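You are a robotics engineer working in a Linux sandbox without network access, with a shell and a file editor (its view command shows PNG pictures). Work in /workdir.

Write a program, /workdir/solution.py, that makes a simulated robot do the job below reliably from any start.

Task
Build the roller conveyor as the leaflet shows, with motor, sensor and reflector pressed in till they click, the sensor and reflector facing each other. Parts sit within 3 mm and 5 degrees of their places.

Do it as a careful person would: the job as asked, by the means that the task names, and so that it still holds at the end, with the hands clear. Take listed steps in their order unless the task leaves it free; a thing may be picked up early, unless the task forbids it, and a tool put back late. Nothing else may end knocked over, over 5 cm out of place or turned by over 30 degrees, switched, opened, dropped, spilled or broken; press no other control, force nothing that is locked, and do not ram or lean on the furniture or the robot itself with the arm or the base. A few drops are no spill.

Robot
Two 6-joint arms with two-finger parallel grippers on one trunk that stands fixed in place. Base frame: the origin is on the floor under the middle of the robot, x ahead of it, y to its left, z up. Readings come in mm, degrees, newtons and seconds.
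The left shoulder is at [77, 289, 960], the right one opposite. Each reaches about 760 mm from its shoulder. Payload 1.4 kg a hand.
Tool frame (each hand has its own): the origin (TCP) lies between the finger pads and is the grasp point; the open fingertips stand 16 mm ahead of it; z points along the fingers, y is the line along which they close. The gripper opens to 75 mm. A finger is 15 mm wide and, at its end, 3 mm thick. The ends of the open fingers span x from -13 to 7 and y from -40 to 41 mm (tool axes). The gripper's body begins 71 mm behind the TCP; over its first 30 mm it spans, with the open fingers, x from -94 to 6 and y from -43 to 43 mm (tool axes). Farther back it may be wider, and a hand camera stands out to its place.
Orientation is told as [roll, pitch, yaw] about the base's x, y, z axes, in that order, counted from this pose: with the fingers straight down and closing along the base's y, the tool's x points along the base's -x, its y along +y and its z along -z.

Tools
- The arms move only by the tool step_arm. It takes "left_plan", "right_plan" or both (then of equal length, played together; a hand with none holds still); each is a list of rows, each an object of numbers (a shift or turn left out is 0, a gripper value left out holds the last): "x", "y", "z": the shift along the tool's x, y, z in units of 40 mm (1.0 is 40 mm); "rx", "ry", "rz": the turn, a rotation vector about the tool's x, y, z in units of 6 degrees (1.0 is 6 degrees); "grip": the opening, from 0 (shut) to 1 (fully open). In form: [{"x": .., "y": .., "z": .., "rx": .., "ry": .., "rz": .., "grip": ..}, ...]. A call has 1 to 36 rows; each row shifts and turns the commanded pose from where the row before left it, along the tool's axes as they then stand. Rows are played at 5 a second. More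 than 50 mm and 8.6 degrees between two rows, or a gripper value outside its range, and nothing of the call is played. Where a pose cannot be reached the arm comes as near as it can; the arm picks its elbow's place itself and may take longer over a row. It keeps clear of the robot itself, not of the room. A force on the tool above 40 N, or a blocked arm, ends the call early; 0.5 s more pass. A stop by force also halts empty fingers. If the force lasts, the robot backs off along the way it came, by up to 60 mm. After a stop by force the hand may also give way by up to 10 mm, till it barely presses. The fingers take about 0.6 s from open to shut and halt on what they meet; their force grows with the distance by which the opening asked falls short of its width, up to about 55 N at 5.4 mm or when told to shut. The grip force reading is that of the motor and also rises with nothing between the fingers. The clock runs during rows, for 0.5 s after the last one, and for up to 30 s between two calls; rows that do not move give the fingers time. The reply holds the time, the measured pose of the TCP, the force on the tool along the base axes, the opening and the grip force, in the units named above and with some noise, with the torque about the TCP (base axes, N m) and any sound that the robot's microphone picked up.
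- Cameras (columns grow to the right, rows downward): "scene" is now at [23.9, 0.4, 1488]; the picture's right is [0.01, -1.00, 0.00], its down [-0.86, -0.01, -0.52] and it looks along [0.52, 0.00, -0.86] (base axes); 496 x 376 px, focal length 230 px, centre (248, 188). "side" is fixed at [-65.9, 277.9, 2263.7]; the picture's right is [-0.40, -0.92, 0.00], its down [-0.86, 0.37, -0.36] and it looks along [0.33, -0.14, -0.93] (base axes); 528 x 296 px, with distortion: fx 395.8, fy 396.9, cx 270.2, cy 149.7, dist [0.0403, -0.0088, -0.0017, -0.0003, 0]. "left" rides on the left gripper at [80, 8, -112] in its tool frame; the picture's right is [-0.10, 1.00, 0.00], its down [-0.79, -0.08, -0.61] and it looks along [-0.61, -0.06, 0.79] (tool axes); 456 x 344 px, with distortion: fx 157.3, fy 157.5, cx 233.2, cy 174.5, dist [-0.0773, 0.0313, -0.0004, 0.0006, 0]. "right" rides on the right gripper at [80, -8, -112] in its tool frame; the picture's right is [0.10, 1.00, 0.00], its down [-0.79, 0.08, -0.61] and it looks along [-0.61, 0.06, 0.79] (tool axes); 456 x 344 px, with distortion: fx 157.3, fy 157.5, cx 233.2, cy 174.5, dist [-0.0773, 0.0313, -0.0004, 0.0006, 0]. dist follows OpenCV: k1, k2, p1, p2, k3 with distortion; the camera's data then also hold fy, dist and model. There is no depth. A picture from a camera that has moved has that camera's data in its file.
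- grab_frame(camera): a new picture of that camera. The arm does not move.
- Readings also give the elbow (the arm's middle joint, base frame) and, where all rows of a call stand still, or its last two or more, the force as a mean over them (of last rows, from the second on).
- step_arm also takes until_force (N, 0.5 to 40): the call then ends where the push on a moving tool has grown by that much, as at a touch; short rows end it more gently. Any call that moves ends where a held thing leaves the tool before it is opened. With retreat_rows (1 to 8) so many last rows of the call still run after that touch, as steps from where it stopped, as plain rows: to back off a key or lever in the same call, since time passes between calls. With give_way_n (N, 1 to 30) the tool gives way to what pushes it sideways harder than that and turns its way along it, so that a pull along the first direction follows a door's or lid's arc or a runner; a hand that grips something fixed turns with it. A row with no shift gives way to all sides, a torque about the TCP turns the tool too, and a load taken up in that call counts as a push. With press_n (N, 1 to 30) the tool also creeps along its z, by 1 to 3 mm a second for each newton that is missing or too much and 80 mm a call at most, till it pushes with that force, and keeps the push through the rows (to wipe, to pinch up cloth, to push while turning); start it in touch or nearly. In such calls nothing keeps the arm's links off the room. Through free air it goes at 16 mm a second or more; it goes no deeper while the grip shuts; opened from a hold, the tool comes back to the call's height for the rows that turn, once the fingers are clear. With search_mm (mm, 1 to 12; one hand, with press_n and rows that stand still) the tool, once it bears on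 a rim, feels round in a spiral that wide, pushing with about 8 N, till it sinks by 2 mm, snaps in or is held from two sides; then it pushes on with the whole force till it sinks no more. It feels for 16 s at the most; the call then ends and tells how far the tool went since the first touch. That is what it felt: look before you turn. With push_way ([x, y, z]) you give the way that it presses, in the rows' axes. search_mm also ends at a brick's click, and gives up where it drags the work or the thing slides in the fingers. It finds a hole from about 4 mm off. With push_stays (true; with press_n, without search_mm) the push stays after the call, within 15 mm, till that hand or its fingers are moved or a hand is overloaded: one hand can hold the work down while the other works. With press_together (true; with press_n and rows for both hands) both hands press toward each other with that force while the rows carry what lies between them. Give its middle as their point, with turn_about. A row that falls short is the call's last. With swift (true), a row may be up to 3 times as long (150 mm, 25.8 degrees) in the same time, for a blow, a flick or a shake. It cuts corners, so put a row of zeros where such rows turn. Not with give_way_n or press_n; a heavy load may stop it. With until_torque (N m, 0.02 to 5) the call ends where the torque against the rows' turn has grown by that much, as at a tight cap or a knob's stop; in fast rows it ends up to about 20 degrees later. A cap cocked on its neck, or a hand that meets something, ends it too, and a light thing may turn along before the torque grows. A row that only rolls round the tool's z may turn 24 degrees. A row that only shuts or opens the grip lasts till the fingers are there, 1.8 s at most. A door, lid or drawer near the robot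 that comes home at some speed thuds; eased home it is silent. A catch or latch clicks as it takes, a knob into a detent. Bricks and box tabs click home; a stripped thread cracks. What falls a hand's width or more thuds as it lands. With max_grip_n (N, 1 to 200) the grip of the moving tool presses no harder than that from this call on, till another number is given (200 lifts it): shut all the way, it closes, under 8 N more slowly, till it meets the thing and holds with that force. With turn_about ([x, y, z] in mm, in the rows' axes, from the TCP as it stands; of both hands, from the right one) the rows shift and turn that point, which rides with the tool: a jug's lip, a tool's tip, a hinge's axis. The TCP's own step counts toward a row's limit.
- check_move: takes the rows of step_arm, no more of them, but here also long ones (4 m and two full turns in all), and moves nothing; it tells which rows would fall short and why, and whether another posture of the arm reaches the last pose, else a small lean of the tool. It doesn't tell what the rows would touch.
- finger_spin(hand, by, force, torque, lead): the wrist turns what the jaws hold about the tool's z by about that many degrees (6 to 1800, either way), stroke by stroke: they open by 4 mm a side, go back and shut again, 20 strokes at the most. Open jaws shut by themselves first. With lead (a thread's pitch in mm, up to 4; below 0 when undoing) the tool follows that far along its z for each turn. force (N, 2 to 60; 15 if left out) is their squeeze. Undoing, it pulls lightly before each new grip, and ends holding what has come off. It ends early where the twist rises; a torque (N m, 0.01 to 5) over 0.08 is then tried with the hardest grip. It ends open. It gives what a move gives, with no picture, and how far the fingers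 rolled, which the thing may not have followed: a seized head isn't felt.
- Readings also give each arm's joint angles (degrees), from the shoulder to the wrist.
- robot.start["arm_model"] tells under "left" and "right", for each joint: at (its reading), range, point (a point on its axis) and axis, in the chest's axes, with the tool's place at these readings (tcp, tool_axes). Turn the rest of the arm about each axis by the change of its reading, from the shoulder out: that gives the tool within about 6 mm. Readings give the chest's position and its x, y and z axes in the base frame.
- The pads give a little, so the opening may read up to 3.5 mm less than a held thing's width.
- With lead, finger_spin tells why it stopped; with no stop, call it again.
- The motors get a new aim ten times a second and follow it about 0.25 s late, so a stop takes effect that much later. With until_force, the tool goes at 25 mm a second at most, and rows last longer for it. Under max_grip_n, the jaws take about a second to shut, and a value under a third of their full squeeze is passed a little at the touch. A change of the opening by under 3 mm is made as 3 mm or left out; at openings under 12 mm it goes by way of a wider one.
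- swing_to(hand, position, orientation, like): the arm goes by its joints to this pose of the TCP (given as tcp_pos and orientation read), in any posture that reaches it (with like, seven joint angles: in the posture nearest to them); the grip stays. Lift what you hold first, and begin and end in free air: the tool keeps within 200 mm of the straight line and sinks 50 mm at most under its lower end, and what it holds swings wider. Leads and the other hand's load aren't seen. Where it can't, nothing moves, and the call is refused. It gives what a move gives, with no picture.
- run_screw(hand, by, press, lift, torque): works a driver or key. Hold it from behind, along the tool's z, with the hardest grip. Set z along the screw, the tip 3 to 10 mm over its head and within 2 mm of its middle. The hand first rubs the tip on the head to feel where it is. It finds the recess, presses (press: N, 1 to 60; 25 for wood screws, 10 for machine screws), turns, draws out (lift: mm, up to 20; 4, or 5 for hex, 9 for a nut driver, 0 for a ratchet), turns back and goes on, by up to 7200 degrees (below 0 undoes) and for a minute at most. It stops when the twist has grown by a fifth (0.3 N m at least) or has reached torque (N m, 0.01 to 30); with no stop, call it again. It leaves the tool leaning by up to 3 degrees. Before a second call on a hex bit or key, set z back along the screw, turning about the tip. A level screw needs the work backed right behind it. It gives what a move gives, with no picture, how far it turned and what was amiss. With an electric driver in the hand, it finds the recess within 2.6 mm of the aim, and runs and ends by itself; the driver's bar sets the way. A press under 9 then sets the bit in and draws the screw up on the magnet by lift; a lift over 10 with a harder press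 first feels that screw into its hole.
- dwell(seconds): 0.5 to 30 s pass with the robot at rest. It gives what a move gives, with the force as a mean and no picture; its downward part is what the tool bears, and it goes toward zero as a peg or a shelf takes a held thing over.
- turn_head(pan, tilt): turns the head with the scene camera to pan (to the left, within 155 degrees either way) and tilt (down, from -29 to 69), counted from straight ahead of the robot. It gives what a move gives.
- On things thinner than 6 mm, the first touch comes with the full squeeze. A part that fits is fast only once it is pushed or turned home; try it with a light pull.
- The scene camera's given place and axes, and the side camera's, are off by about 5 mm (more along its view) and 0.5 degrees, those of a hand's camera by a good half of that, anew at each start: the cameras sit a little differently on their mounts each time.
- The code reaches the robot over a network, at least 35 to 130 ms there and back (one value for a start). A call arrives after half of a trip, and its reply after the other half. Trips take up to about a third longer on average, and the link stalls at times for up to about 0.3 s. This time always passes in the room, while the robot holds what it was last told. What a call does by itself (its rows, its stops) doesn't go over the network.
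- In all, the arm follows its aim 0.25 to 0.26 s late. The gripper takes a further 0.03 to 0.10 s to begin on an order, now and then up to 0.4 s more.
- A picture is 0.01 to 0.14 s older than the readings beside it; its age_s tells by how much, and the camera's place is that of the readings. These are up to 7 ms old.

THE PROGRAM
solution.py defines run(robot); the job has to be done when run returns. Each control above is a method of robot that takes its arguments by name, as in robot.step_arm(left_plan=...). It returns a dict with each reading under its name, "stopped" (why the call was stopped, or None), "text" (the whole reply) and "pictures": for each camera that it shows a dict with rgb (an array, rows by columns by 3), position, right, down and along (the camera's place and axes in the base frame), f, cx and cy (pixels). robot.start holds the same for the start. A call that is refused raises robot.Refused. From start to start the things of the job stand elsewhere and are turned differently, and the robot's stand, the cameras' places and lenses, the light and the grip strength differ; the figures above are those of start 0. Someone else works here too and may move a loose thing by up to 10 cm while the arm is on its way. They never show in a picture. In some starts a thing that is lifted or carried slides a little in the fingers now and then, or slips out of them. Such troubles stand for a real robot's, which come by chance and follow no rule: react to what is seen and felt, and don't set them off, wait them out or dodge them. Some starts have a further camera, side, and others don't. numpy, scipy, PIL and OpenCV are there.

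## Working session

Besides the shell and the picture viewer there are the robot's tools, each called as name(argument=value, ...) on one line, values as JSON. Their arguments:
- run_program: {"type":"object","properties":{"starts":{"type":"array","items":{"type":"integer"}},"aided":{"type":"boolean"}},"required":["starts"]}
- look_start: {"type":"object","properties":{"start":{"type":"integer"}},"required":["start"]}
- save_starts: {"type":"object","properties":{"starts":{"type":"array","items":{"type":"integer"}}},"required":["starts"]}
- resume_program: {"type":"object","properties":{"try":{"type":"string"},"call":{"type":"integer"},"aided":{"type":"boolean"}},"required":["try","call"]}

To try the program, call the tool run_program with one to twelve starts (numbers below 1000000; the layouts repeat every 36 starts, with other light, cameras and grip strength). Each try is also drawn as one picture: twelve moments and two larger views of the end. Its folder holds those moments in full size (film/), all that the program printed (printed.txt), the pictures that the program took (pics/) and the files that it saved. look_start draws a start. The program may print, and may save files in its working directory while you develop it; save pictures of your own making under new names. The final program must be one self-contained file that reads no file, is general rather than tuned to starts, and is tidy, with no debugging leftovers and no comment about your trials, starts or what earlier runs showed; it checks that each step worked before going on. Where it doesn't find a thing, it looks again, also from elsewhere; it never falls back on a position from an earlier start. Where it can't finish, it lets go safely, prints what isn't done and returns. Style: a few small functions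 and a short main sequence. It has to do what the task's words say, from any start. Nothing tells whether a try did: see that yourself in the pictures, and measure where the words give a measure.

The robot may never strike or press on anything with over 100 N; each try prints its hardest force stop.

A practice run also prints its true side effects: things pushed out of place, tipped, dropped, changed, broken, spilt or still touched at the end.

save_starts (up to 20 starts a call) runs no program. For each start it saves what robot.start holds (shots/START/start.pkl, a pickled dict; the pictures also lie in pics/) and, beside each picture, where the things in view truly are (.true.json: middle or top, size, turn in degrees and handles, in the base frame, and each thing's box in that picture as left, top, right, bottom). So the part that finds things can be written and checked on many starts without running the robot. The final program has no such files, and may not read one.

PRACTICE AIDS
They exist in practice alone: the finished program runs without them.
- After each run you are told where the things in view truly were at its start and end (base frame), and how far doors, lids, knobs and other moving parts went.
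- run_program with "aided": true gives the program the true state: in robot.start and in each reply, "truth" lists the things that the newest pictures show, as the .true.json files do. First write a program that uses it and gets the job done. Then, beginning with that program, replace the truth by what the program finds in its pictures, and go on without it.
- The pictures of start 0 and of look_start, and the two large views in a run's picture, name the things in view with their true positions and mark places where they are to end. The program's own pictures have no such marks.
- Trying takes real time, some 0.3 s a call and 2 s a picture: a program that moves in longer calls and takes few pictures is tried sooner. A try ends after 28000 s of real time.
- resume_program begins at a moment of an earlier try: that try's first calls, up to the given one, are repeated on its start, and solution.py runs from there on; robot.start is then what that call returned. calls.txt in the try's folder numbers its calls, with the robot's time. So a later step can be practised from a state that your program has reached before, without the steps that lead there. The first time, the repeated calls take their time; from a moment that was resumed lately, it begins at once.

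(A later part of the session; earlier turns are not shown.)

```bash
cd /workdir; cat src/p5_vision.py src/p6_hand.py
```

```text
# ---------------------------------------------------------------- fitting shapes to the edges in pictures

def camera_pose(picture):
    u, _, v = np.linalg.svd(np.array([picture[k] for k in ('right', 'down', 'along')]).T)
    T = shift(*picture['position'])
    T[:3, :3] = u @ v
    return T


class View:
    """A picture with its camera, and a mask of the pixels that show the room."""

    def __init__(self, picture):
        self.rgb, self.pose = picture['rgb'], camera_pose(picture)
        self.f = np.array([picture['f'], picture.get('fy', picture['f'])])
        self.centre = np.array([picture['cx'], picture['cy']]) - 0.5
        self.dist = np.array(picture.get('dist', np.zeros(5)), float)
        self.light = cv2.GaussianBlur(255 * (self.rgb.astype(np.float32) / 255) ** 2, (0, 0), 0.6)
        rows, columns = np.indices(self.rgb.shape[:2])
        self.mask = np.uint8(norm((np.dstack([columns, rows]) - self.centre) / self.f, axis=2) < 1.25)
        self.mask[:3] = self.mask[-3:] = self.mask[:, :3] = self.mask[:, -3:] = 0

    def pixels(self, points, pose=None):
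        x, y, z = np.moveaxis(apply(inv(self.pose if pose is None else pose), points), -1, 0)
        x, y = np.clip(np.array([x, y]) / np.maximum(z, 1e-3), -9, 9)
        r = np.minimum(x * x + y * y, 4)
        k1, k2, p1, p2, k3 = self.dist
        g = 1 + r * (k1 + r * (k2 + r * k3))
        return np.stack([x * g + 2 * p1 * x * y + p2 * (r + 2 * x * x),
                         y * g + p1 * (r + 2 * y * y) + 2 * p2 * x * y], -1) * self.f + self.centre

    def outline(self, points, mask, value=0, grow=2):
        """Paint the outline of a convex body into a mask."""
        hull = cv2.convexHull(self.pixels(points).round().astype(np.int32))
        cv2.fillConvexPoly(mask, hull, value)
        cv2.polylines(mask, [hull], True, value, 2 * grow + 1)

    def cover(self, balls):
        """Mask out what lies behind these balls."""
        star = np.array(list(itertools.product((-1, 0, 1), repeat=3)))
        star = star / np.maximum(norm(star, axis=1), 1)[:, None]
        for ball in balls[apply(inv(self.pose), balls[:, :3])[:, 2] > balls[:, 3] + 10]:
            self.outline(ball[:3] + (ball[3] + 2) * star, self.mask, grow=1)


def sample(image, pixels, how=cv2.INTER_LINEAR):
    grid = np.atleast_3d(pixels.T).T if pixels.ndim == 2 else pixels
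    values = cv2.remap(image, np.ascontiguousarray(grid, np.float32), None, how) if pixels.size else image[:1, :0]
    return values[0] if pixels.ndim == 2 else values


def unhidden(view, points, things):
    """Which of these points the camera can see past the hand and the things."""
    seen = sample(view.mask, view.pixels(points), cv2.INTER_NEAREST) > 0
    for thing in things:
        shape, back = thing.kind.shape, inv(thing.pose)
        eye, local = (back @ view.pose)[:3, 3], apply(back, points)
        rays = (local - eye) / norm(local - eye, axis=1)[:, None]
        near = np.flatnonzero(seen & (norm(np.cross(rays, shape.middle - eye), axis=1) < shape.radius))
        if len(near):
            seen[near] = ~shape.hides(eye, local[near])
    return seen


Edges = namedtuple('Edges', 'points tangents lengths sizes')


def visible_edges(view, group, others=()):
    """The edge points of a group of things that show in a view. Creases count less than outlines."""
    rows = []
    for thing in group:
        shape = thing.kind.shape
        a, b = (((inv(thing.pose) @ view.pose)[:3, 3] - shape.points) * shape.normals).sum(-1)
        shown = np.where(shape.smooth, a * b < 0, (a > 0) | (b > 0))
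        rows.append(np.c_[apply(thing.pose, shape.points), shape.tangents @ thing.pose[:3, :3].T, shape.lengths,
                          np.where((a * b < 0) | shape.drawn, 1, 0.3)][shown])
    rows = np.concatenate(rows)
    rows = rows[unhidden(view, rows[:, :3], [*group, *others])]
    return Edges(rows[:, :3], rows[:, 3:6], rows[:, 6], rows[:, 7])


def nearest_edge(view, pixels, normals, blur):
    """How far along each normal the likeliest edge lies, and how far to trust it."""
    steps = np.arange(-int(2.5 * blur + 2), int(2.5 * blur + 2) + 0.1, 0.5)
    lines, aside = pixels[:, None] + steps[:, None] * normals[:, None], normals[:, None, ::-1] * [-1.2, 1.2]
    light = sum(sample(view.light, lines + k * aside) for k in (-1, 0, 1)) / 3
    slope = norm(light[:, 2:] - light[:, :-2], axis=2) / 1.73
    a, b, c = slope[:, :-2], slope[:, 1:-1], slope[:, 2:]
    peak = (b > a) & (b >= c)
    offsets = steps[2:-2] + 0.25 * peak * (c - a) / np.maximum(2 * b - a - c, 1e-6)
    contrast = b / (2 * light[:, 2:-2].mean(2) + 12.5)
    trust = peak * contrast ** 2 / (contrast ** 2 + 0.035 ** 2) * np.exp(-0.5 * (offsets / blur) ** 2)
    rank = trust * np.sqrt(contrast)
    best = np.arange(len(rank)), rank.argmax(1)
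    return offsets[best], trust[best] * rank[best] / (rank.sum(1) + 1e-9)


Match = namedtuple('Match', 'slopes offsets weights size')


def match(view, edges, motion, frame, blur):
    """Compare edge points, moved by a motion, with the picture. Slopes are pixels per twist of the moved frame."""
    if not len(edges.points):
        return Match(np.zeros((0, 6)), np.zeros(0), np.zeros(0), 0.0)
    local, frame = apply(inv(frame), edges.points), motion @ frame
    pixels = view.pixels(apply(frame, local + 0.1 * np.eye(4)[:, None, 1:]))
    pixels, slopes = pixels[0], np.moveaxis(pixels[1:] - pixels[0], 0, -1) * 10
    along = (slopes @ (edges.tangents @ (inv(motion) @ frame)[:3, :3])[..., None])[..., 0]
    scale = norm(along, axis=1) + 1e-9
    normals = along[:, ::-1] * [1, -1] / scale[:, None]
    offsets, trust = nearest_edge(view, pixels, normals, blur)
    across, sizes = (normals[:, None] @ slopes)[:, 0], edges.sizes * np.minimum(scale * edges.lengths / 3, 1.5)
    return Match(np.c_[across, np.cross(local, across)], offsets, trust * sizes, sizes.sum())


Fit = namedtuple('Fit', 'motion quality size information')
COARSE, FINE = (5, 5, 3.5, 3.5, 2.5, 2, 1.4, 1, 1), (2, 1.4, 1.4, 1, 1, 1)


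def doubt(view, frame):
    """The covariance that remains however many edges one view matches: mostly of the distance."""
    sight = np.r_[(inv(frame) @ view.pose)[:3, 3], 0, 0, 0]
    return np.diag(np.repeat([0.3, 0.017], 3) ** 2) + np.outer(sight, sight) * 0.02 ** 2


def fit(views, group, frame, leeway, blurs=FINE, others=(), edges=None, wary=False):
    """The motion that lays a group of things onto their edges in the views.

    The leeway tells how far, in mm and degrees along the axes of the frame, the group is likely to be off."""
    prior, state = np.diag(1 / (np.array(leeway) * np.repeat([1, np.pi / 180], 3)) ** 2), np.eye(4)
    edges = edges or [visible_edges(view, group, others) for view in views]
    for blur in blurs:
        matches = [match(view, e, frame @ state @ inv(frame), frame, blur) for view, e in zip(views, edges)]
        information, pull = np.zeros((6, 6)), -prior @ untwist(state)
        for view, m in zip(views, matches):
            weighted = m.slopes.T * m.weights / blur ** 2
            weighted = np.linalg.solve(np.eye(6) + wary * weighted @ m.slopes @ doubt(view, frame), weighted)
            information, pull = information + weighted @ m.slopes, pull + weighted @ m.offsets
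        state = state @ twist(np.linalg.solve(information + prior, pull))
    size = sum(m.size for m in matches)
    return Fit(frame @ state @ inv(frame), sum(m.weights.sum() for m in matches) / (size + 1e-9), size, information)
# ---------------------------------------------------------------- an arm with its camera

def finger_edges(opening):
    """Points on the fingers' outlines, in the tool's frame."""
    rows = []
    for a, b, count in (((4.9, 2.9, 16), (5.3, 7.7, -11.3), 6), ((5.3, 7.7, -11.3), (5.4, 22.9, -48), 10),
                        ((-12.2, -0.14, 8.8), (-49, 1.9, -32), 12)):
        for side in (1, -1):
            ends = (np.array([a, b]) + [0, opening / 2, 0]) * [1, side, 1]
            step = (ends[1] - ends[0]) / count
            rows += [np.r_[ends[0] + (k + 0.5) * step, step / norm(step), norm(step), 1] for k in range(count)]
    rows = np.array(rows)
    return Edges(rows[:, :3], rows[:, 3:6], rows[:, 6], rows[:, 7])


Bulk = namedtuple('Bulk', 'bulk')
SHOULDER, WRIST = np.eye(6)[[1, 5]]
SCATTER = np.array([0.08, 0.15, 0.18, 0.14, 0.08, 0.08])     # degrees by which a joint misses a small move


class Arm(Drive):
    """An arm whose readings are corrected by what its camera has seen. Poses and joints here are the true ones."""

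    def __init__(self, robot, side):
        super().__init__(robot, side)
        self.chain = Chain(robot.start, side)
        self.mount = inv(self.model.pose(self.reading)) @ camera_pose(robot.start['pictures'][side])
        self.errors = np.zeros(24)    # joint offsets, their sag under the arm's weight, camera's and base's misplacement
        self.table = None            # the table's colour to this camera
        self.load = None             # the thing in the hand
        self.hold = None             # its pose in the tool's frame
        self.partner = None          # the other arm

    def true_joints(self, q, errors=None):
        errors = self.errors if errors is None else errors
        weight = self.model.levers(q, (self.model.pose(q) @ shift(-40, 0, -90))[..., :3, 3])[..., 2]
        return q + errors[:6] + errors[6:12] * weight / 400

    def camera(self, q, errors=None):
        errors = self.errors if errors is None else errors
        base = self.model.place @ twist(errors[18:]) @ inv(self.model.place)
        return base @ self.model.pose(self.true_joints(q, errors)) @ twist(errors[12:18]) @ self.mount

    def as_read(self, joints):
        q = joints - self.errors[:6]
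        return q + joints - self.true_joints(q)

    @property
    def joints(self):
        return self.true_joints(self.q)

    @property
    def pose(self):
        return self.chain.pose(self.joints)

    @property
    def held(self):
        return self.pose @ self.hold

    def balls(self, postures):
        return arm_balls(self.chain, np.array(postures), np.full(len(postures), self.width + 2))

    def room(self, postures, opening, things):
        """The least gap to the things in each posture."""
        openings = np.full(len(postures), opening)
        return np.minimum(clearance(arm_balls(self.chain, postures, openings), things),
                          np.maximum(off_mount(self, postures, openings) - 10, 0.5))

    def body(self, postures, margin=0):
        """The room that this arm takes up in some postures, as a thing for the other arm to keep clear of."""
        upper = moved(self.chain.frames(postures[0])[1], np.array([(0, 0, z, 55.0) for z in (90, 180, 264)]))
        balls = np.r_[upper, self.balls(postures)[:, np.r_[:BULKY, BULKY:115:4]].reshape(-1, 4)]
        return Thing(Bulk(np.c_[balls[:, :3], 0 * balls[:, :3], balls[:, 3] + margin]), np.eye(4))

    def look(self):
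        """A view from the hand's camera, with both hands masked out."""
        view = View(self.robot.grab_frame(camera=self.side)['pictures'][self.side])
        q = self.model.solve(view.pose @ inv(self.mount))
        self.accept(q if np.abs(q - self.reading).max() < 3 else self.reading)
        view.q, view.opening, view.pose = self.q, self.width, self.camera(self.q)
        for side in (1, -1):
            finger = [(x, side * (self.width / 2 + y), z) for z, back, thick in [(16, -6, 3)] + FINGER[3:] + [(-58, -94, 26)]
                      for x in (back, 5.5) for y in (0, thick)]
            view.outline(apply(self.pose, np.array(finger)), view.mask, grow=1)
        view.outline(apply(self.pose, box('black', (-94, 8), 46, (-101, -55)).corners), view.mask)
        view.cover(self.partner.balls([self.partner.joints])[0])
        return view

    def joints_for(self, poses):
        joints = self.chain.solve(np.array(poses))
        if np.isnan(joints).any():
            raise Trouble(f'the {self.side} arm does not reach')
        return joints

    def glide(self, poses, bend=None):
        """Move the tool through these poses."""
        self.follow(self.as_read(np.array(paced([self.joints, *self.joints_for(poses)], 3))), bend=bend)

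    def pressing(self, force):
        """The bend of the joints that makes the held part push with this force."""
        return self.bend(np.array(force, float), self.hold[:3, 3])

    def miss(self, goal, point):
        """The twist, about a point, that is still wanting to a pose."""
        return untwist(shift(*-point) @ goal @ inv(self.pose) @ shift(*point))

    def nudge(self, goal, point, within, arms, way=(0, 0, 1)):
        """Move the tool towards a pose, as judged at a point, with those joints that are worth their scatter.

        Turns count with the arms as levers; a miss along the way on which the tool will come down counts little.
        Return False if it is near enough already."""
        scale = np.diag([1, 1, 0.5 if way[2] == 1 else 0.2, *arms])
        scale[:2, 2] = -np.divide(way[:2], way[2])
        levers, miss = scale @ self.chain.levers(self.joints, point).T * np.pi / 180, scale @ self.miss(goal, point)
        if norm(miss) < within:
            return False
        options = []
        for used in np.array(list(itertools.product((0, 1), repeat=6))[1:]):
            step = np.linalg.lstsq(levers * used, miss, rcond=None)[0]
            options.append((norm(levers @ step - miss) ** 2 + norm(levers * used * SCATTER) ** 2, step))
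        self.follow(paced([self.q, self.q + min(options, key=lambda option: option[0])[1]], 3))
        note('nudge', miss[:3], miss[3:], list(min(options, key=lambda option: option[0])[1]))  #dbg
        return True

    def settle(self, goal, within, arms=(20, 20, 20)):
        for round_ in range(5):
            self.nudge(goal, goal[:3, 3], within * max(1, round_ - 1), arms)

    def rub(self, force):
        """Press the held part down while a growing sideways force circles round, so that it finds its way in."""
        angles, sizes = np.arange(30) * 0.63, np.r_[np.linspace(1, 2.6, 27), 1.5, 0.5, 0]
        self.push(*[self.pressing((size * np.cos(a), size * np.sin(a), -force)) + WRIST * size * np.sin(1.5 * a) / 3
                    for a, size in zip(angles, sizes)])

    def dip(self, depth, point):
        """Lower a point on the tool by the shoulder alone. The other joints stay stuck, so the way is exact."""
        angle = np.degrees(-depth / self.chain.levers(self.joints, point)[1, 2])
        self.follow(np.linspace(self.q, self.q + SHOULDER * angle, 5)[1:], bend=0)

    def over(self, tool, height):
        """The pose at a height over a tool pose, drawn in if need be."""
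        return self.chain.pose(self.raised(self.joints_for(tool), tool[2, 3] + height)[-1]) if height > 0 else shift(z=height) @ tool

    def rise(self, height, opening=None):
        path = self.raised(self.joints, self.pose[2, 3] + height)
        self.follow(self.as_read(np.array(paced(path, 3))), opening)

    def raised(self, joints, height):
        """Postures that lift the tool straight up to a height, drawn in as far as the arm's length asks."""
        T, path = self.chain.pose(joints), [joints]
        inward = self.chain.base[:2] - T[:2, 3]
        pulls = np.outer(np.arange(0, 200, 3), inward / norm(inward)).T
        for rise in np.linspace(0, height - T[2, 3], max(0, int(np.ceil((height - T[2, 3]) / 35))) + 1)[1:]:
            options = self.chain.solve(shift(*pulls, rise) @ T)
            path += list(np.clip(options[options[:, 2] > min(joints[2], -60)][:1], self.chain.low + 4, self.chain.high - 4))
        return path

    def tucked(self, joints):
        T = shift(*self.chain.base[:2], 0) @ turn('z', joints[0]) @ flat(340, 0, TABLE + 250, joints[5] * -1) @ DOWN
        return self.chain.solve(T)

    def route(self, goal, things):
        """The lowest way to these joints on which the arm and its load keep clear of all things."""
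        options = [(height, ()) for height in (0, 90, 140, 190, 250)] + [(250, tucks) for tucks in ((0,), (1,), (0, 1))]
        best, partner = (-np.inf, None), self.partner.body([self.partner.joints])
        for height, tucks in options:
            up, down = self.raised(self.joints, TABLE + height), self.raised(goal, TABLE + height)[::-1]
            corners = [up[-1]] + [self.tucked((self.joints, goal)[i]) for i in tucks] + [down[0]]
            across = np.concatenate([np.linspace(a, b, int(np.abs(b - a).max() / 1.5) + 2)
                                     for a, b in zip(corners, corners[1:])])
            room = np.minimum(self.room(across, self.width + 2, things),
                              clearance(self.balls([*up, *across[::2], *down]), [partner], 0).min())
            if self.load:
                room = np.minimum(room, clearance(moved(self.chain.pose(across) @ self.hold, self.load.kind.balls), things))
            if room.min() > best[0]:
                best = room.min(), paced(up, 5) + paced(corners) + paced(down, 5)
            if room.min() > 35:
                break
        if best[0] < 0:
            raise Trouble(f'no clear way for the {self.side} arm')
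        return best[1]

    def travel(self, pose, things, opening=None):
        self.bias = self.bias * (0.2 if gap(self.pose, pose)[0] > 200 else 1)
        self.follow(self.as_read(np.array(self.route(self.joints_for(pose), things))), opening)

    def rest_pose(self):
        side = np.sign(self.chain.base[1])
        return flat(200, 560 * side, 980, 60 * side) @ DOWN


def viewpoint(arm, points, distance, things, screens, swivel=0, slant=20, safety=25, across=None):
    """A clear and easy tool pose from which the camera sees some points past the screens, and its cost.

    The view is to come from a side (swivel), or else to cross another line of sight."""
    target = points.mean(0)
    heading = np.degrees(np.arctan2(*(target - arm.chain.base)[1::-1]))
    yaw, pitch, aim, scale = (v.ravel() for v in np.meshgrid(range(-90, 91, 15), range(-56, 33, 8), (2, 12, 22), (1, 1.2, 1.5, 1.9)))
    eye = shift(*arm.mount[:3, 3]) @ turn('y', -aim) @ shift(z=distance * scale)
    poses = shift(*target) @ turn('z', heading + yaw) @ turn('y', pitch) @ DOWN @ shift(*-eye[:, :3, 3].T)
    eyes = (poses @ arm.mount)[:, :3, 3]
    if across is None:
        cost = ((aim - pitch - slant) / 15) ** 2 + ((yaw - swivel) / 35) ** 2 + 10 * (scale - 1)
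    else:
        cost = ((aim - pitch - slant) / 25) ** 2 + 12 * ((eyes - target) @ across / (distance * scale)) ** 2 + 5 * (scale - 1)
    cost += ((aim - 14) / 15) ** 2 + strain(arm.chain, arm.chain.solve(poses))
    best = np.inf, 0
    for some in np.split(np.argsort(cost), range(200, len(cost), 200)):
        if cost[some[0]] < best[0]:
            total = cost[some] + effort(arm, poses[some], 75, things, safety) + 12 * screened(eyes[some], points, screens)
            best = min(best, (total.min(), some[total.argmin()]))
    return poses[best[1]], best[0]


# ---------------------------------------------------------------- calibration on the bed

ERROR_MEANS = np.r_[np.zeros(7), -0.25, -0.2, -0.6, -1.2, np.zeros(9), -3, 0, -0.014, 0]
ERROR_SPREADS = np.r_[1.5, 0.8, 0.8, 2.5, 2.5, 2.5, 0.01, 0.2, 0.25, 0.3, 0.8, 0.01,
                      3, 3, 3, 0.004, 0.004, 0.004, 11, 9, 3, 0.006, 0.006, 1e-4]

Sighting = namedtuple('Sighting', 'q relative root')     # joints as read, the bed from the camera, and its weight


def root_of(information):
    return np.linalg.cholesky(information + 1e-9 * np.eye(6)).T


def sight_bed(view, bed, others):
    """Where the camera sees the bed, when the arm may still be some degrees off."""
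    leeway, eye, fits = (15, 15, 15, 4, 4, 4), view.pose, []
    for a, b in sorted(itertools.product(range(-9, 10, 3), repeat=2), key=norm):
        view.pose = eye @ turn('x', a) @ turn('y', b)
        found = fit([view], [bed], bed.pose, leeway, COARSE, others)
        fits.append((found.quality * found.size, inv(found.motion) @ view.pose))
        if found.quality > 0.65 and found.size > 100:
            break
    view.pose = max(fits, key=lambda f: f[0])[1]
    found = fit([view], [bed], bed.pose, leeway, FINE, others)
    view.pose = inv(found.motion) @ view.pose
    return Sighting(view.q, inv(view.pose) @ bed.pose, root_of(found.information)) if found.quality > 0.55 else None


def sight_fingers(arm, views):
    """How the camera sits on the hand, from the fingers' outlines: a twist and its weight."""
    views = [copy.copy(view) for view in views]
    for view in views:
        view.pose = arm.mount
    found = fit(views, [], np.eye(4), (2, 2, 3, 0.25, 0.25, 0.25), COARSE[2:] + FINE[3:],
                edges=[finger_edges(view.opening) for view in views])
    return untwist(inv(found.motion)), root_of(found.information) * np.sqrt(3 / len(views))


def calibrate(arm, sightings, fingers, bed):
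    """Set the arm's errors so that it puts the bed where that is, from every viewpoint."""
    def misfit(errors):
        cameras = arm.camera(np.array([s.q for s in sightings]), errors)
        rows = [0.5 * s.root @ untwist(inv(camera @ s.relative) @ bed.pose) for s, camera in zip(sightings, cameras)]
        return np.concatenate(rows + [fingers[1] @ (errors[12:18] - fingers[0]), (errors - ERROR_MEANS) / ERROR_SPREADS])

    slopes = np.array([misfit(arm.errors + step) for step in np.diag(ERROR_SPREADS) / 100] - misfit(arm.errors)).T * 100
    for _ in range(8):
        rest = misfit(arm.errors)
        pull = slopes.T / np.sqrt(1 + (rest / 2) ** 2)
        arm.errors = arm.errors - ERROR_SPREADS * np.linalg.solve(pull @ slopes, pull @ rest)
    arm.chain.place = arm.model.place @ twist(arm.errors[18:])


BED_VIEWS = [(360, 0, 20), (300, 60, 40), (300, -60, 40), (270, 70, 0), (270, -70, 0), (250, 0, 45), (250, 0, -5),
             (230, 90, 22), (230, -90, 22)]      # distance, swivel and slant


def learn_arm(arm, bed, things):
    """Look at the bed from all sides and calibrate the arm. Return whether enough views have shown it."""
    views, sightings = [], []
    for distance, swivel, slant in BED_VIEWS:
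        pose, cost = viewpoint(arm, bed.middle[None], distance, things, [], swivel, slant, 20 if len(sightings) > 1 else 50)
        if np.isfinite(cost):
            arm.travel(pose, things)
            views.append(arm.look())
            sighting = sight_bed(views[-1], bed, [t for t in things if t is not bed])
            if sighting:
                sightings.append(sighting)
                calibrate(arm, sightings, sight_fingers(arm, views), bed)
    arm.table = table_colour(views)
    return len(sightings) > 3
```

```bash
cd /workdir; cat src/p7_find.py src/p8_cell.py
```

```text
# ---------------------------------------------------------------- finding things on the table

COLOURS = {      # lightness and its spread, redness and greenness (all as against the table's), and how telling it is
    'table': (0, 0.1, 0, 0, 0), 'paper': (0.05, 0.2, -0.05, -0.01, 1), 'steel': (-0.4, 0.4, -0.04, -0.008, 0.5),
    'slate': (-0.7, 0.2, -0.09, -0.02, 3), 'black': (-1.4, 0.4, -0.05, -0.015, 0.8), 'wood': (-0.45, 0.3, 0.11, -0.01, 1),
    'yellow': (-0.35, 0.45, 0.28, 0.09, 1), 'red': (-0.9, 0.45, 0.35, -0.15, 1.5), 'orange': (-0.7, 0.45, 0.39, -0.07, 1.5),
    'green': (-0.7, 0.4, -0.14, 0.22, 3), 'blue': (-0.7, 0.45, -0.32, -0.09, 1.5)}
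HOLDERS = CRADLE, STAND
WORK_AREA = np.array([(150, -620), (800, 680)])


def grid(area, step, z):
    x, y = np.meshgrid(*[np.arange(low, high, step) for low, high in area.T], indexing='ij')
    return np.dstack([x, y, 0 * x + z])


def table_colour(views):
    points = grid(WORK_AREA + [(80, 150), (-200, -150)], 20, TABLE).reshape(-1, 3)
    return np.median(np.concatenate([sample(v.rgb, v.pixels(points[unhidden(v, points, [])])) for v in views]), 0)


def likeness(rgb, colour):
    """How like a colour these pixels are, from 0 to 1; they are given in units of the table's colour."""
    light, spread, redness, greenness, _ = COLOURS[colour]
    r, g, b = np.moveaxis(rgb, -1, 0)
    total, hue = r + g + b + 0.15, complex(redness, greenness)
    off = ((r - b + 1j * (g - (r + b) / 2)) / total - hue) * np.exp(-1j * np.angle(hue))
    along, across = off.real / (0.014 + 0.3 * abs(hue)), off.imag / (0.012 + 0.07 * abs(hue))
    return np.exp(-0.5 * (((np.log(total / 3.15) - light) / spread) ** 2 + along ** 2 + across ** 2))


def balance(view, table):
    """Give a view its colours in units of the table's, with broad light and shade evened out."""
    rgb = np.float32(view.rgb / table)
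    grey = rgb.mean(2) + 1e-3
    bare = likeness(rgb / grey[..., None], 'table') * view.mask * np.minimum(grey, 1) ** 4
    shade = cv2.blur(bare * grey + 0.01, (41, 41)) / cv2.blur(bare + 0.01, (41, 41))
    view.tones = rgb / shade[..., None]


def evidence(view, pixels, feature):
    """For a colour: 1 where it shows, -1 on the bare table, else 0. For 'edge': the doubled direction of slopes."""
    if feature == 'edge':
        dx, dy = np.gradient(np.log(sample(view.light, pixels) @ np.ones(3, np.float32) + 12))
        return (dx + 1j * dy) ** 2 / (dx * dx + dy * dy + 0.01)
    rgb = sample(view.tones, pixels)
    return np.log((likeness(rgb, feature) + 0.05) / (likeness(rgb, 'table') + 0.05)) / 3


def table_rim(view):
    """Points all round the table's top."""
    points = grid(WORK_AREA + [(-50, -150), (250, 150)], 6, TABLE)
    bare = np.uint8(likeness(sample(view.tones, view.pixels(points)), 'table') > 0.03)
    _, labels, stats, _ = cv2.connectedComponentsWithStats(cv2.erode(bare, np.ones((3, 3))))
    hull = cv2.convexHull(np.float32(points[labels == 1 + stats[1:, 4].argmax(), :2]))[:, 0]
    rim = np.linspace(hull, np.roll(hull, -1, 0), 20, axis=1).reshape(-1, 2)
    return np.c_[rim, np.full(len(rim), TABLE)]


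def rivals(kind, things):
    """The things with which this kind cannot share a place: parts may lie on the wooden holders."""
    return [t for t in things if t.kind not in HOLDERS or kind in HOLDERS]


def unexplained(view, rim, things):
    """A mask of the pixels on the table that none of these things accounts for."""
    mask = cv2.fillPoly(0 * view.mask, [np.int32(view.pixels(rim))], 1) & view.mask
    for thing in things:
        for solid in thing.kind.shape.solids:
            corners = apply(thing.pose, solid.corners)
            if apply(inv(view.pose), corners)[:, 2].min() > 10:
                view.outline(corners, mask, grow=1)
    return mask


def probes(shape, rest):
    """Rows of a point, the feature to look for there, and its weight."""
    def some(rows, count):
        return rows[np.random.default_rng(0).permutation(len(rows))[:count]]

    rows, shares = [], {c: COLOURS[c][4] for c in shape.colours}
    for colour, share in shares.items():
        points = some(shape.patches[shape.colours == colour, :3], 48 // len(shares))
        rows += [(point, colour, share / sum(shares.values()) / len(points)) for point in apply(rest, points)]
    edges = np.c_[apply(rest, shape.points), shape.tangents @ rest[:3, :3].T]
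    edges = some(edges[np.abs(edges[:, 5]) < 0.1], 50)
    return rows + [(e[:3], 'edge', -complex(e[3], -e[4]) ** 2 * 1.2 / len(edges)) for e in edges]


def layer(views, masks, points, features):
    """Maps of the views' mean evidence for some features on a level grid of points."""
    maps, count = dict.fromkeys(features, 0), 1
    for view, mask in zip(views, masks):
        pixels = view.pixels(points)
        count += sample(view.mask, pixels, cv2.INTER_NEAREST)
        for feature in features:
            maps[feature] += sample(mask, pixels, cv2.INTER_NEAREST) * evidence(view, pixels, feature)
    return {f: np.complex64(m / count) for f, m in maps.items()}


def proposals(views, kind, area, rim, things, count):
    """Try a kind of thing in every resting pose within an area; return the likeliest distinct poses."""
    radius, span = kind.shape.radius, 40 if kind is LEAFLET else 90 if kind.half_turn else 180
    step = max(4, radius / 28)
    margin = int(1.5 * norm(kind.shape.corners[:, :2], axis=1).max() / step) + int(kind.shape.corners.max() / step)
    spots, wide = grid(area, step, TABLE), grid(area + np.array([[-margin], [margin + 1]]) * step, step, TABLE)
    masks, found = [unexplained(view, rim, rivals(kind, things)) for view in views], []
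    for rest in kind.rests:
        points, features, weights = (np.array(column) for column in zip(*probes(kind.shape, rest)))
        levels = np.round(points[:, 2] / (1.5 * step)) * 1.5 * step
        layers = {z: layer(views, masks, wide + [0, 0, z + 3], set(features[levels == z])) for z in set(levels)}
        for yaw in np.arange(-span, span, min(12, 80 * step / radius)):
            cells = np.round(apply(turn('z', yaw), points)[:, :2] / step).astype(int) + margin
            turned = np.complex64(weights * np.exp(-2j * np.radians(yaw) * (features == 'edge')))
            total = sum(layers[z][feature][i:i + spots.shape[0], j:j + spots.shape[1]] * weight
                        for (i, j), z, feature, weight in zip(cells, levels, features, turned)).real.copy()
            peaks = np.flatnonzero(total == cv2.dilate(total, np.ones((5, 5))))
            found += [(total.flat[i], flat(*spots.reshape(-1, 3)[i], yaw) @ rest)
                      for i in peaks[np.argsort(-total.flat[peaks])[:4]]]
    chosen = []
    for _, pose in sorted(found, key=lambda f: -f[0]):
        if len(chosen) < count and all(distance(kind, pose, other) > 3 * step + 0.15 * radius for other in chosen):
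            chosen.append(pose)
    return chosen


def distance(kind, A, B):
    """How far the corners of a thing move between two poses."""
    corners = kind.shape.corners
    return min(norm(apply(A @ turn('z', 180 * half), corners) - apply(B, corners), axis=1).max()
               for half in {0, kind.half_turn})


def rested(kind, pose, things):
    """The nearest pose in which a thing lies flat, on the table or on a wooden holder."""
    rest = min(kind.rests, key=lambda r: norm(r[2, :3] - pose[2, :3]))
    level = flat(0, 0, 0, yaw_of(pose @ inv(rest))) @ rest
    middle = apply(pose, kind.shape.middle[None])
    held = any(t.kind in HOLDERS and t.kind.shape.holds(apply(inv(t.pose), middle) * [1, 1, 0] + [0, 0, 1])[0]
               for t in things)
    return shift(*(middle - apply(level, kind.shape.middle[None]))[0, :2], TABLE + 8 * held) @ level


def shown_patches(view, thing, others):
    """The pixels of the patches on a thing's faces, and how large each one shows."""
    patches = thing.kind.shape.patches
    points, normals = apply(thing.pose, patches[:, :3]), patches[:, 3:6] @ thing.pose[:3, :3].T
    areas = np.maximum(((view.pose[:3, 3] - points) * normals).sum(1), 0) * patches[:, 6]
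    return view.pixels(points), areas * unhidden(view, points, [thing, *others]) + 1e-9


def colour_support(view, thing, others):
    """The mean evidence for a thing's colours where a view shows its faces."""
    (pixels, areas), colours = shown_patches(view, thing, others), thing.kind.shape.colours
    support = {c: evidence(view, pixels[colours == c], c) @ areas[colours == c] / (areas[colours == c].sum() + 1)
               for c in np.unique(colours)}
    mean = np.average([0.35, *support.values()], weights=[0.7] + [COLOURS[colour][4] for colour in support]) - 0.35
    return max(mean, -0.15) if thing.kind is FRAME else mean      # a frame may mirror the table


def marking_support(view, thing, others):
    """How the red light from a thing's faces correlates with its marking."""
    if not thing.kind.marking:
        return 0
    (pixels, areas), colours = shown_patches(view, thing, others), thing.kind.shape.colours
    spread = np.cov(colours == thing.kind.marking[0], np.log(sample(view.light, pixels)[:, 0] + 2),
                    aweights=areas * np.isin(colours, thing.kind.marking))
    return spread[0, 1] / np.sqrt((spread[0, 0] + 0.002) * (spread[1, 1] + 0.05))


def examine(view, kind, pose, others):
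    """Fit a resting thing to a view from about this pose; return it with a score from about 0 to 2."""
    thing = Thing(kind, rested(kind, pose, others))
    found = fit([view], [thing], shift(*thing.middle), (6, 6, 1.5, 0.5, 0.5, 500 / kind.shape.radius), COARSE[2:8], others)
    thing.pose = found.motion @ thing.pose
    crowded = clearance(moved(thing.pose, kind.balls), rivals(kind, others), 0) < -6
    edges = visible_edges(view, [thing], others)
    shown = np.sqrt(edges.lengths @ edges.sizes / (kind.shape.lengths @ np.where(kind.shape.smooth, 0.1, 0.45)))
    return thing, (found.quality + colour_support(view, thing, others)) * shown - crowded


def judge(views, kind, pose, others):
    """Examine a pose in the three views that show it best."""
    points = apply(pose, kind.shape.points[::8])
    worth = np.array([unhidden(v, points, others).mean() * v.f[0] / norm(v.pose[:3, 3] - pose[:3, 3]) for v in views]) ** 2
    best = np.argsort(-worth)[:3]
    things, scores = zip(*[examine(views[i], kind, pose, others) for i in best])
    return things[np.argmax(scores * worth[best] ** 0.2)], np.average(scores, weights=worth[best] + 1e-9)


def find(views, kind, area, rim, others, count=4):
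    """The best match for a kind of thing within an area, and its score."""
    found = [judge(views, kind, pose, others) for pose in proposals(views, kind, area, rim, others, count)]
    best = max(found, key=lambda f: f[1])
    return max([best] + [judge(views, kind, best[0].pose @ twin, others) for twin in kind.twins[1:]], key=lambda f: f[1])


def orient(view, part, others):
    """Tell which way round a part lies, by this view and the earlier ones. Return whether that has changed."""
    twins = [examine(view, part.kind, part.pose @ twin, others) for twin in part.kind.twins]
    votes = part.votes + np.array([score + marking_support(view, thing, others) for thing, score in twins])
    note('twins', [t[1] for t in twins], [marking_support(view, t[0], others) for t in twins], list(votes))  #dbg
    best = votes.argmax()
    part.pose, part.votes = twins[best][0].pose if best else part.pose, np.roll(votes, -best)
    return best > 0


# ---------------------------------------------------------------- keeping track of the table

STOCK = {BED: 1, LEAFLET: 1, RAIL: 2, CRADLE: 1, STAND: 1, STOP: 1, SENSOR: 1, REFLECTOR: 1, FRAME: 2, ROLLER: 4,
         DRIVE_ROLLER: 1, MOTOR: 1}


AROUND = np.array([[-130], [130]])       # how far from its old place a thing is looked for first


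class Cell:
    """The arms, and all that is known to lie on the table."""

    def __init__(self, robot):
        self.robot, self.rim, self.mishaps = robot, None, 0
        self.arms = [Arm(robot, side) for side in ('left', 'right')]
        self.arms[0].partner, self.arms[1].partner = self.arms[::-1]
        self.things = [Thing(MOUNT, MOUNT_POSE)]

    @property
    def bed(self):
        return next(t for t in self.things if t.kind is BED)

    @property
    def assembly(self):
        return [t for t in self.things if t.kind is BED or t.fitted]

    def besides(self, *things):
        return [t for t in self.things if t not in things]

    def lacking(self):
        return [kind for kind, count in STOCK.items() if sum(t.kind is kind for t in self.things) < count]

    def use(self, arm=None):
        """Park every arm but this one."""
        for other in self.arms:
            if other is not arm and gap(other.pose, other.rest_pose())[0] > 40:
                other.travel(other.rest_pose(), self.things)
        return arm

    def look(self, arm):
        view = arm.look()
        balance(view, arm.table)
        return view

    def look_at(self, arm, points, distance, swivel=0, part=None):
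        """A view of some points from this arm or else the other, or None if neither has a way to get one."""
        for arm in arm, arm.partner:
            pose, cost = viewpoint(arm, points, distance, self.things, self.besides(part), swivel)
            if np.isfinite(cost):
                self.use(arm).travel(pose, self.things, 75)
                return self.look(arm)

    def overview(self, pan=0):
        self.use()
        self.robot.turn_head(pan=pan, tilt=60)
        view = View(self.robot.grab_frame(camera='scene')['pictures']['scene'])
        balance(view, table_colour([view]))
        self.rim = table_rim(view) if self.rim is None else self.rim
        return view

    def gather(self, views, demands, kinds=STOCK):
        """Add the lacking things that the views show, the clearest first. Return where others might lie."""
        hunches = {}
        for demand, kind in itertools.product(demands, kinds):
            while kind in self.lacking():
                thing, score = hunches[kind] = find(views, kind, WORK_AREA, self.rim, self.things)
                note('find', kind.name, demand, score, thing.middle, truth=thing)  #dbg
                if score < demand:
                    break
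                self.things.append(thing)
        return [thing.middle for thing, score in hunches.values() if 0.35 < score < demands[-1]]

    def blind_spots(self, views):
        """Points over the free table, the one that the views have shown least first."""
        points = grid(WORK_AREA + [(40, 80), (-60, -80)], 15, TABLE + 15).reshape(-1, 3)
        points = points[clearance(np.c_[points, np.zeros(len(points))][:, None], rivals(ROLLER, self.things), 0) > 10]
        seen = sum(unhidden(v, points, self.things) * (v.f[0] / norm(points - v.pose[:3, 3], axis=1)) ** 2 for v in views)
        near = np.exp(-(norm(points[:, None, :2] - points[None, :, :2], axis=2) / 30) ** 2)
        return points[np.argsort(-near @ (1 / (seen + 0.03)))]

    def complete(self):
        """Search the table, from ever new viewpoints, till every thing has been found and seen from near by."""
        views, tried, hunches = [], [], []
        while len(tried) < 20 and (self.lacking() or not all(t.sure for t in self.things)):
            if self.lacking() and not views:
                views = [self.overview()]
                hunches = self.gather(views, (0.8, 0.65))
            unsure = sorted((t for t in self.things if not t.sure), key=lambda t: -t.pose[1, 3])
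            if unsure:
                part, points = unsure[0], unsure[0].spots()
                part.sure = True
            else:
                spot = next(p for p in [*hunches, *self.blind_spots(views)] if all(norm(p - other) > 70 for other in tried))
                part, points = None, spot + np.c_[circle(0, 0, 25, 8), np.zeros(8)]
            tried.append(points.mean(0))
            view = self.look_at(self.arms[int(tried[-1][1] < 0)], points, 270, (0, 40, -40)[len(tried) % 3 * (not part)], part)
            note('spot', tried[-1], part and part.kind.name, view is not None)  #dbg
            if view:
                self.refresh(view, part)
                if views:
                    views.append(view)
                    hunches = self.gather([views[0], view], (0.7, 0.55))
        if set(self.lacking()) - set(HOLDERS):
            raise Trouble('not found: ' + ', '.join(kind.name for kind in self.lacking()))

    def refresh(self, view, part):
        """Measure a part, and the things that a view shows well. Those that have gone are looked for nearby."""
        for thing in sorted(self.besides(*self.assembly), key=lambda t: t is not part):
            kind, others = thing.kind, self.besides(thing)
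            shown = unhidden(view, apply(thing.pose, kind.shape.points[::4]), others).mean()
            far = norm(thing.middle - view.pose[:3, 3]) > 300 + kind.shape.radius
            if thing is not part and (kind in (MOUNT, LEAFLET) or far or shown < 0.7):
                continue
            found, score = examine(view, kind, thing.pose, others)
            if score < 0.6:
                nearby = find([view], kind, thing.middle[:2] + AROUND, self.rim, others)
                found, score = nearby if nearby[1] > score + 0.05 else (found, score)
            note('refresh', kind.name, shown, score, distance(kind, thing.pose, found.pose), truth=found)  #dbg
            if distance(kind, thing.pose, found.pose) > 20:
                thing.votes = 0.0
            thing.pose, thing.sure = found.pose, thing.sure or score > 0.6
            if score < 0.4:
                self.things.remove(thing)
            elif thing is part:
                orient(view, part, others)

    def follow_bed(self):
        """If the bed has been moved, move all that is fitted along with it and return True."""
        view, assembly, before = self.overview(), self.assembly, self.bed.pose
        found, score = find([view], BED, before[:2, 3] + AROUND, self.rim, self.besides(*assembly))
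        note('follow', score, distance(BED, before, found.pose), truth=found)  #dbg
        if score < 0.55 or distance(BED, before, found.pose) < 7:
            return False
        for thing in assembly:
            thing.pose = found.pose @ inv(before) @ thing.pose
        return True


def get_to_know(cell):
    """Find the things from above, calibrate both arms on the bed, and search for what is still lacking."""
    for arm in cell.arms:
        arm.swing(arm.model.solve(arm.rest_pose()))
    for pan in (0, 15, -15):
        if set(cell.lacking()) & {BED, LEAFLET, SENSOR, REFLECTOR}:
            view = cell.overview(pan)
            cell.gather([view], (0.5,), (BED, LEAFLET))
            cell.gather([view], (0.8, 0.65))
    if set(cell.lacking()) & {BED, LEAFLET}:
        raise Trouble('the bed and the leaflet are not both in sight')
    for _ in range(3):
        learnt = [learn_arm(cell.use(arm), cell.bed, cell.things) for arm in cell.arms]
        if not cell.follow_bed() and all(learnt):
            return
    raise Trouble("the hands' cameras do not find the bed")
```

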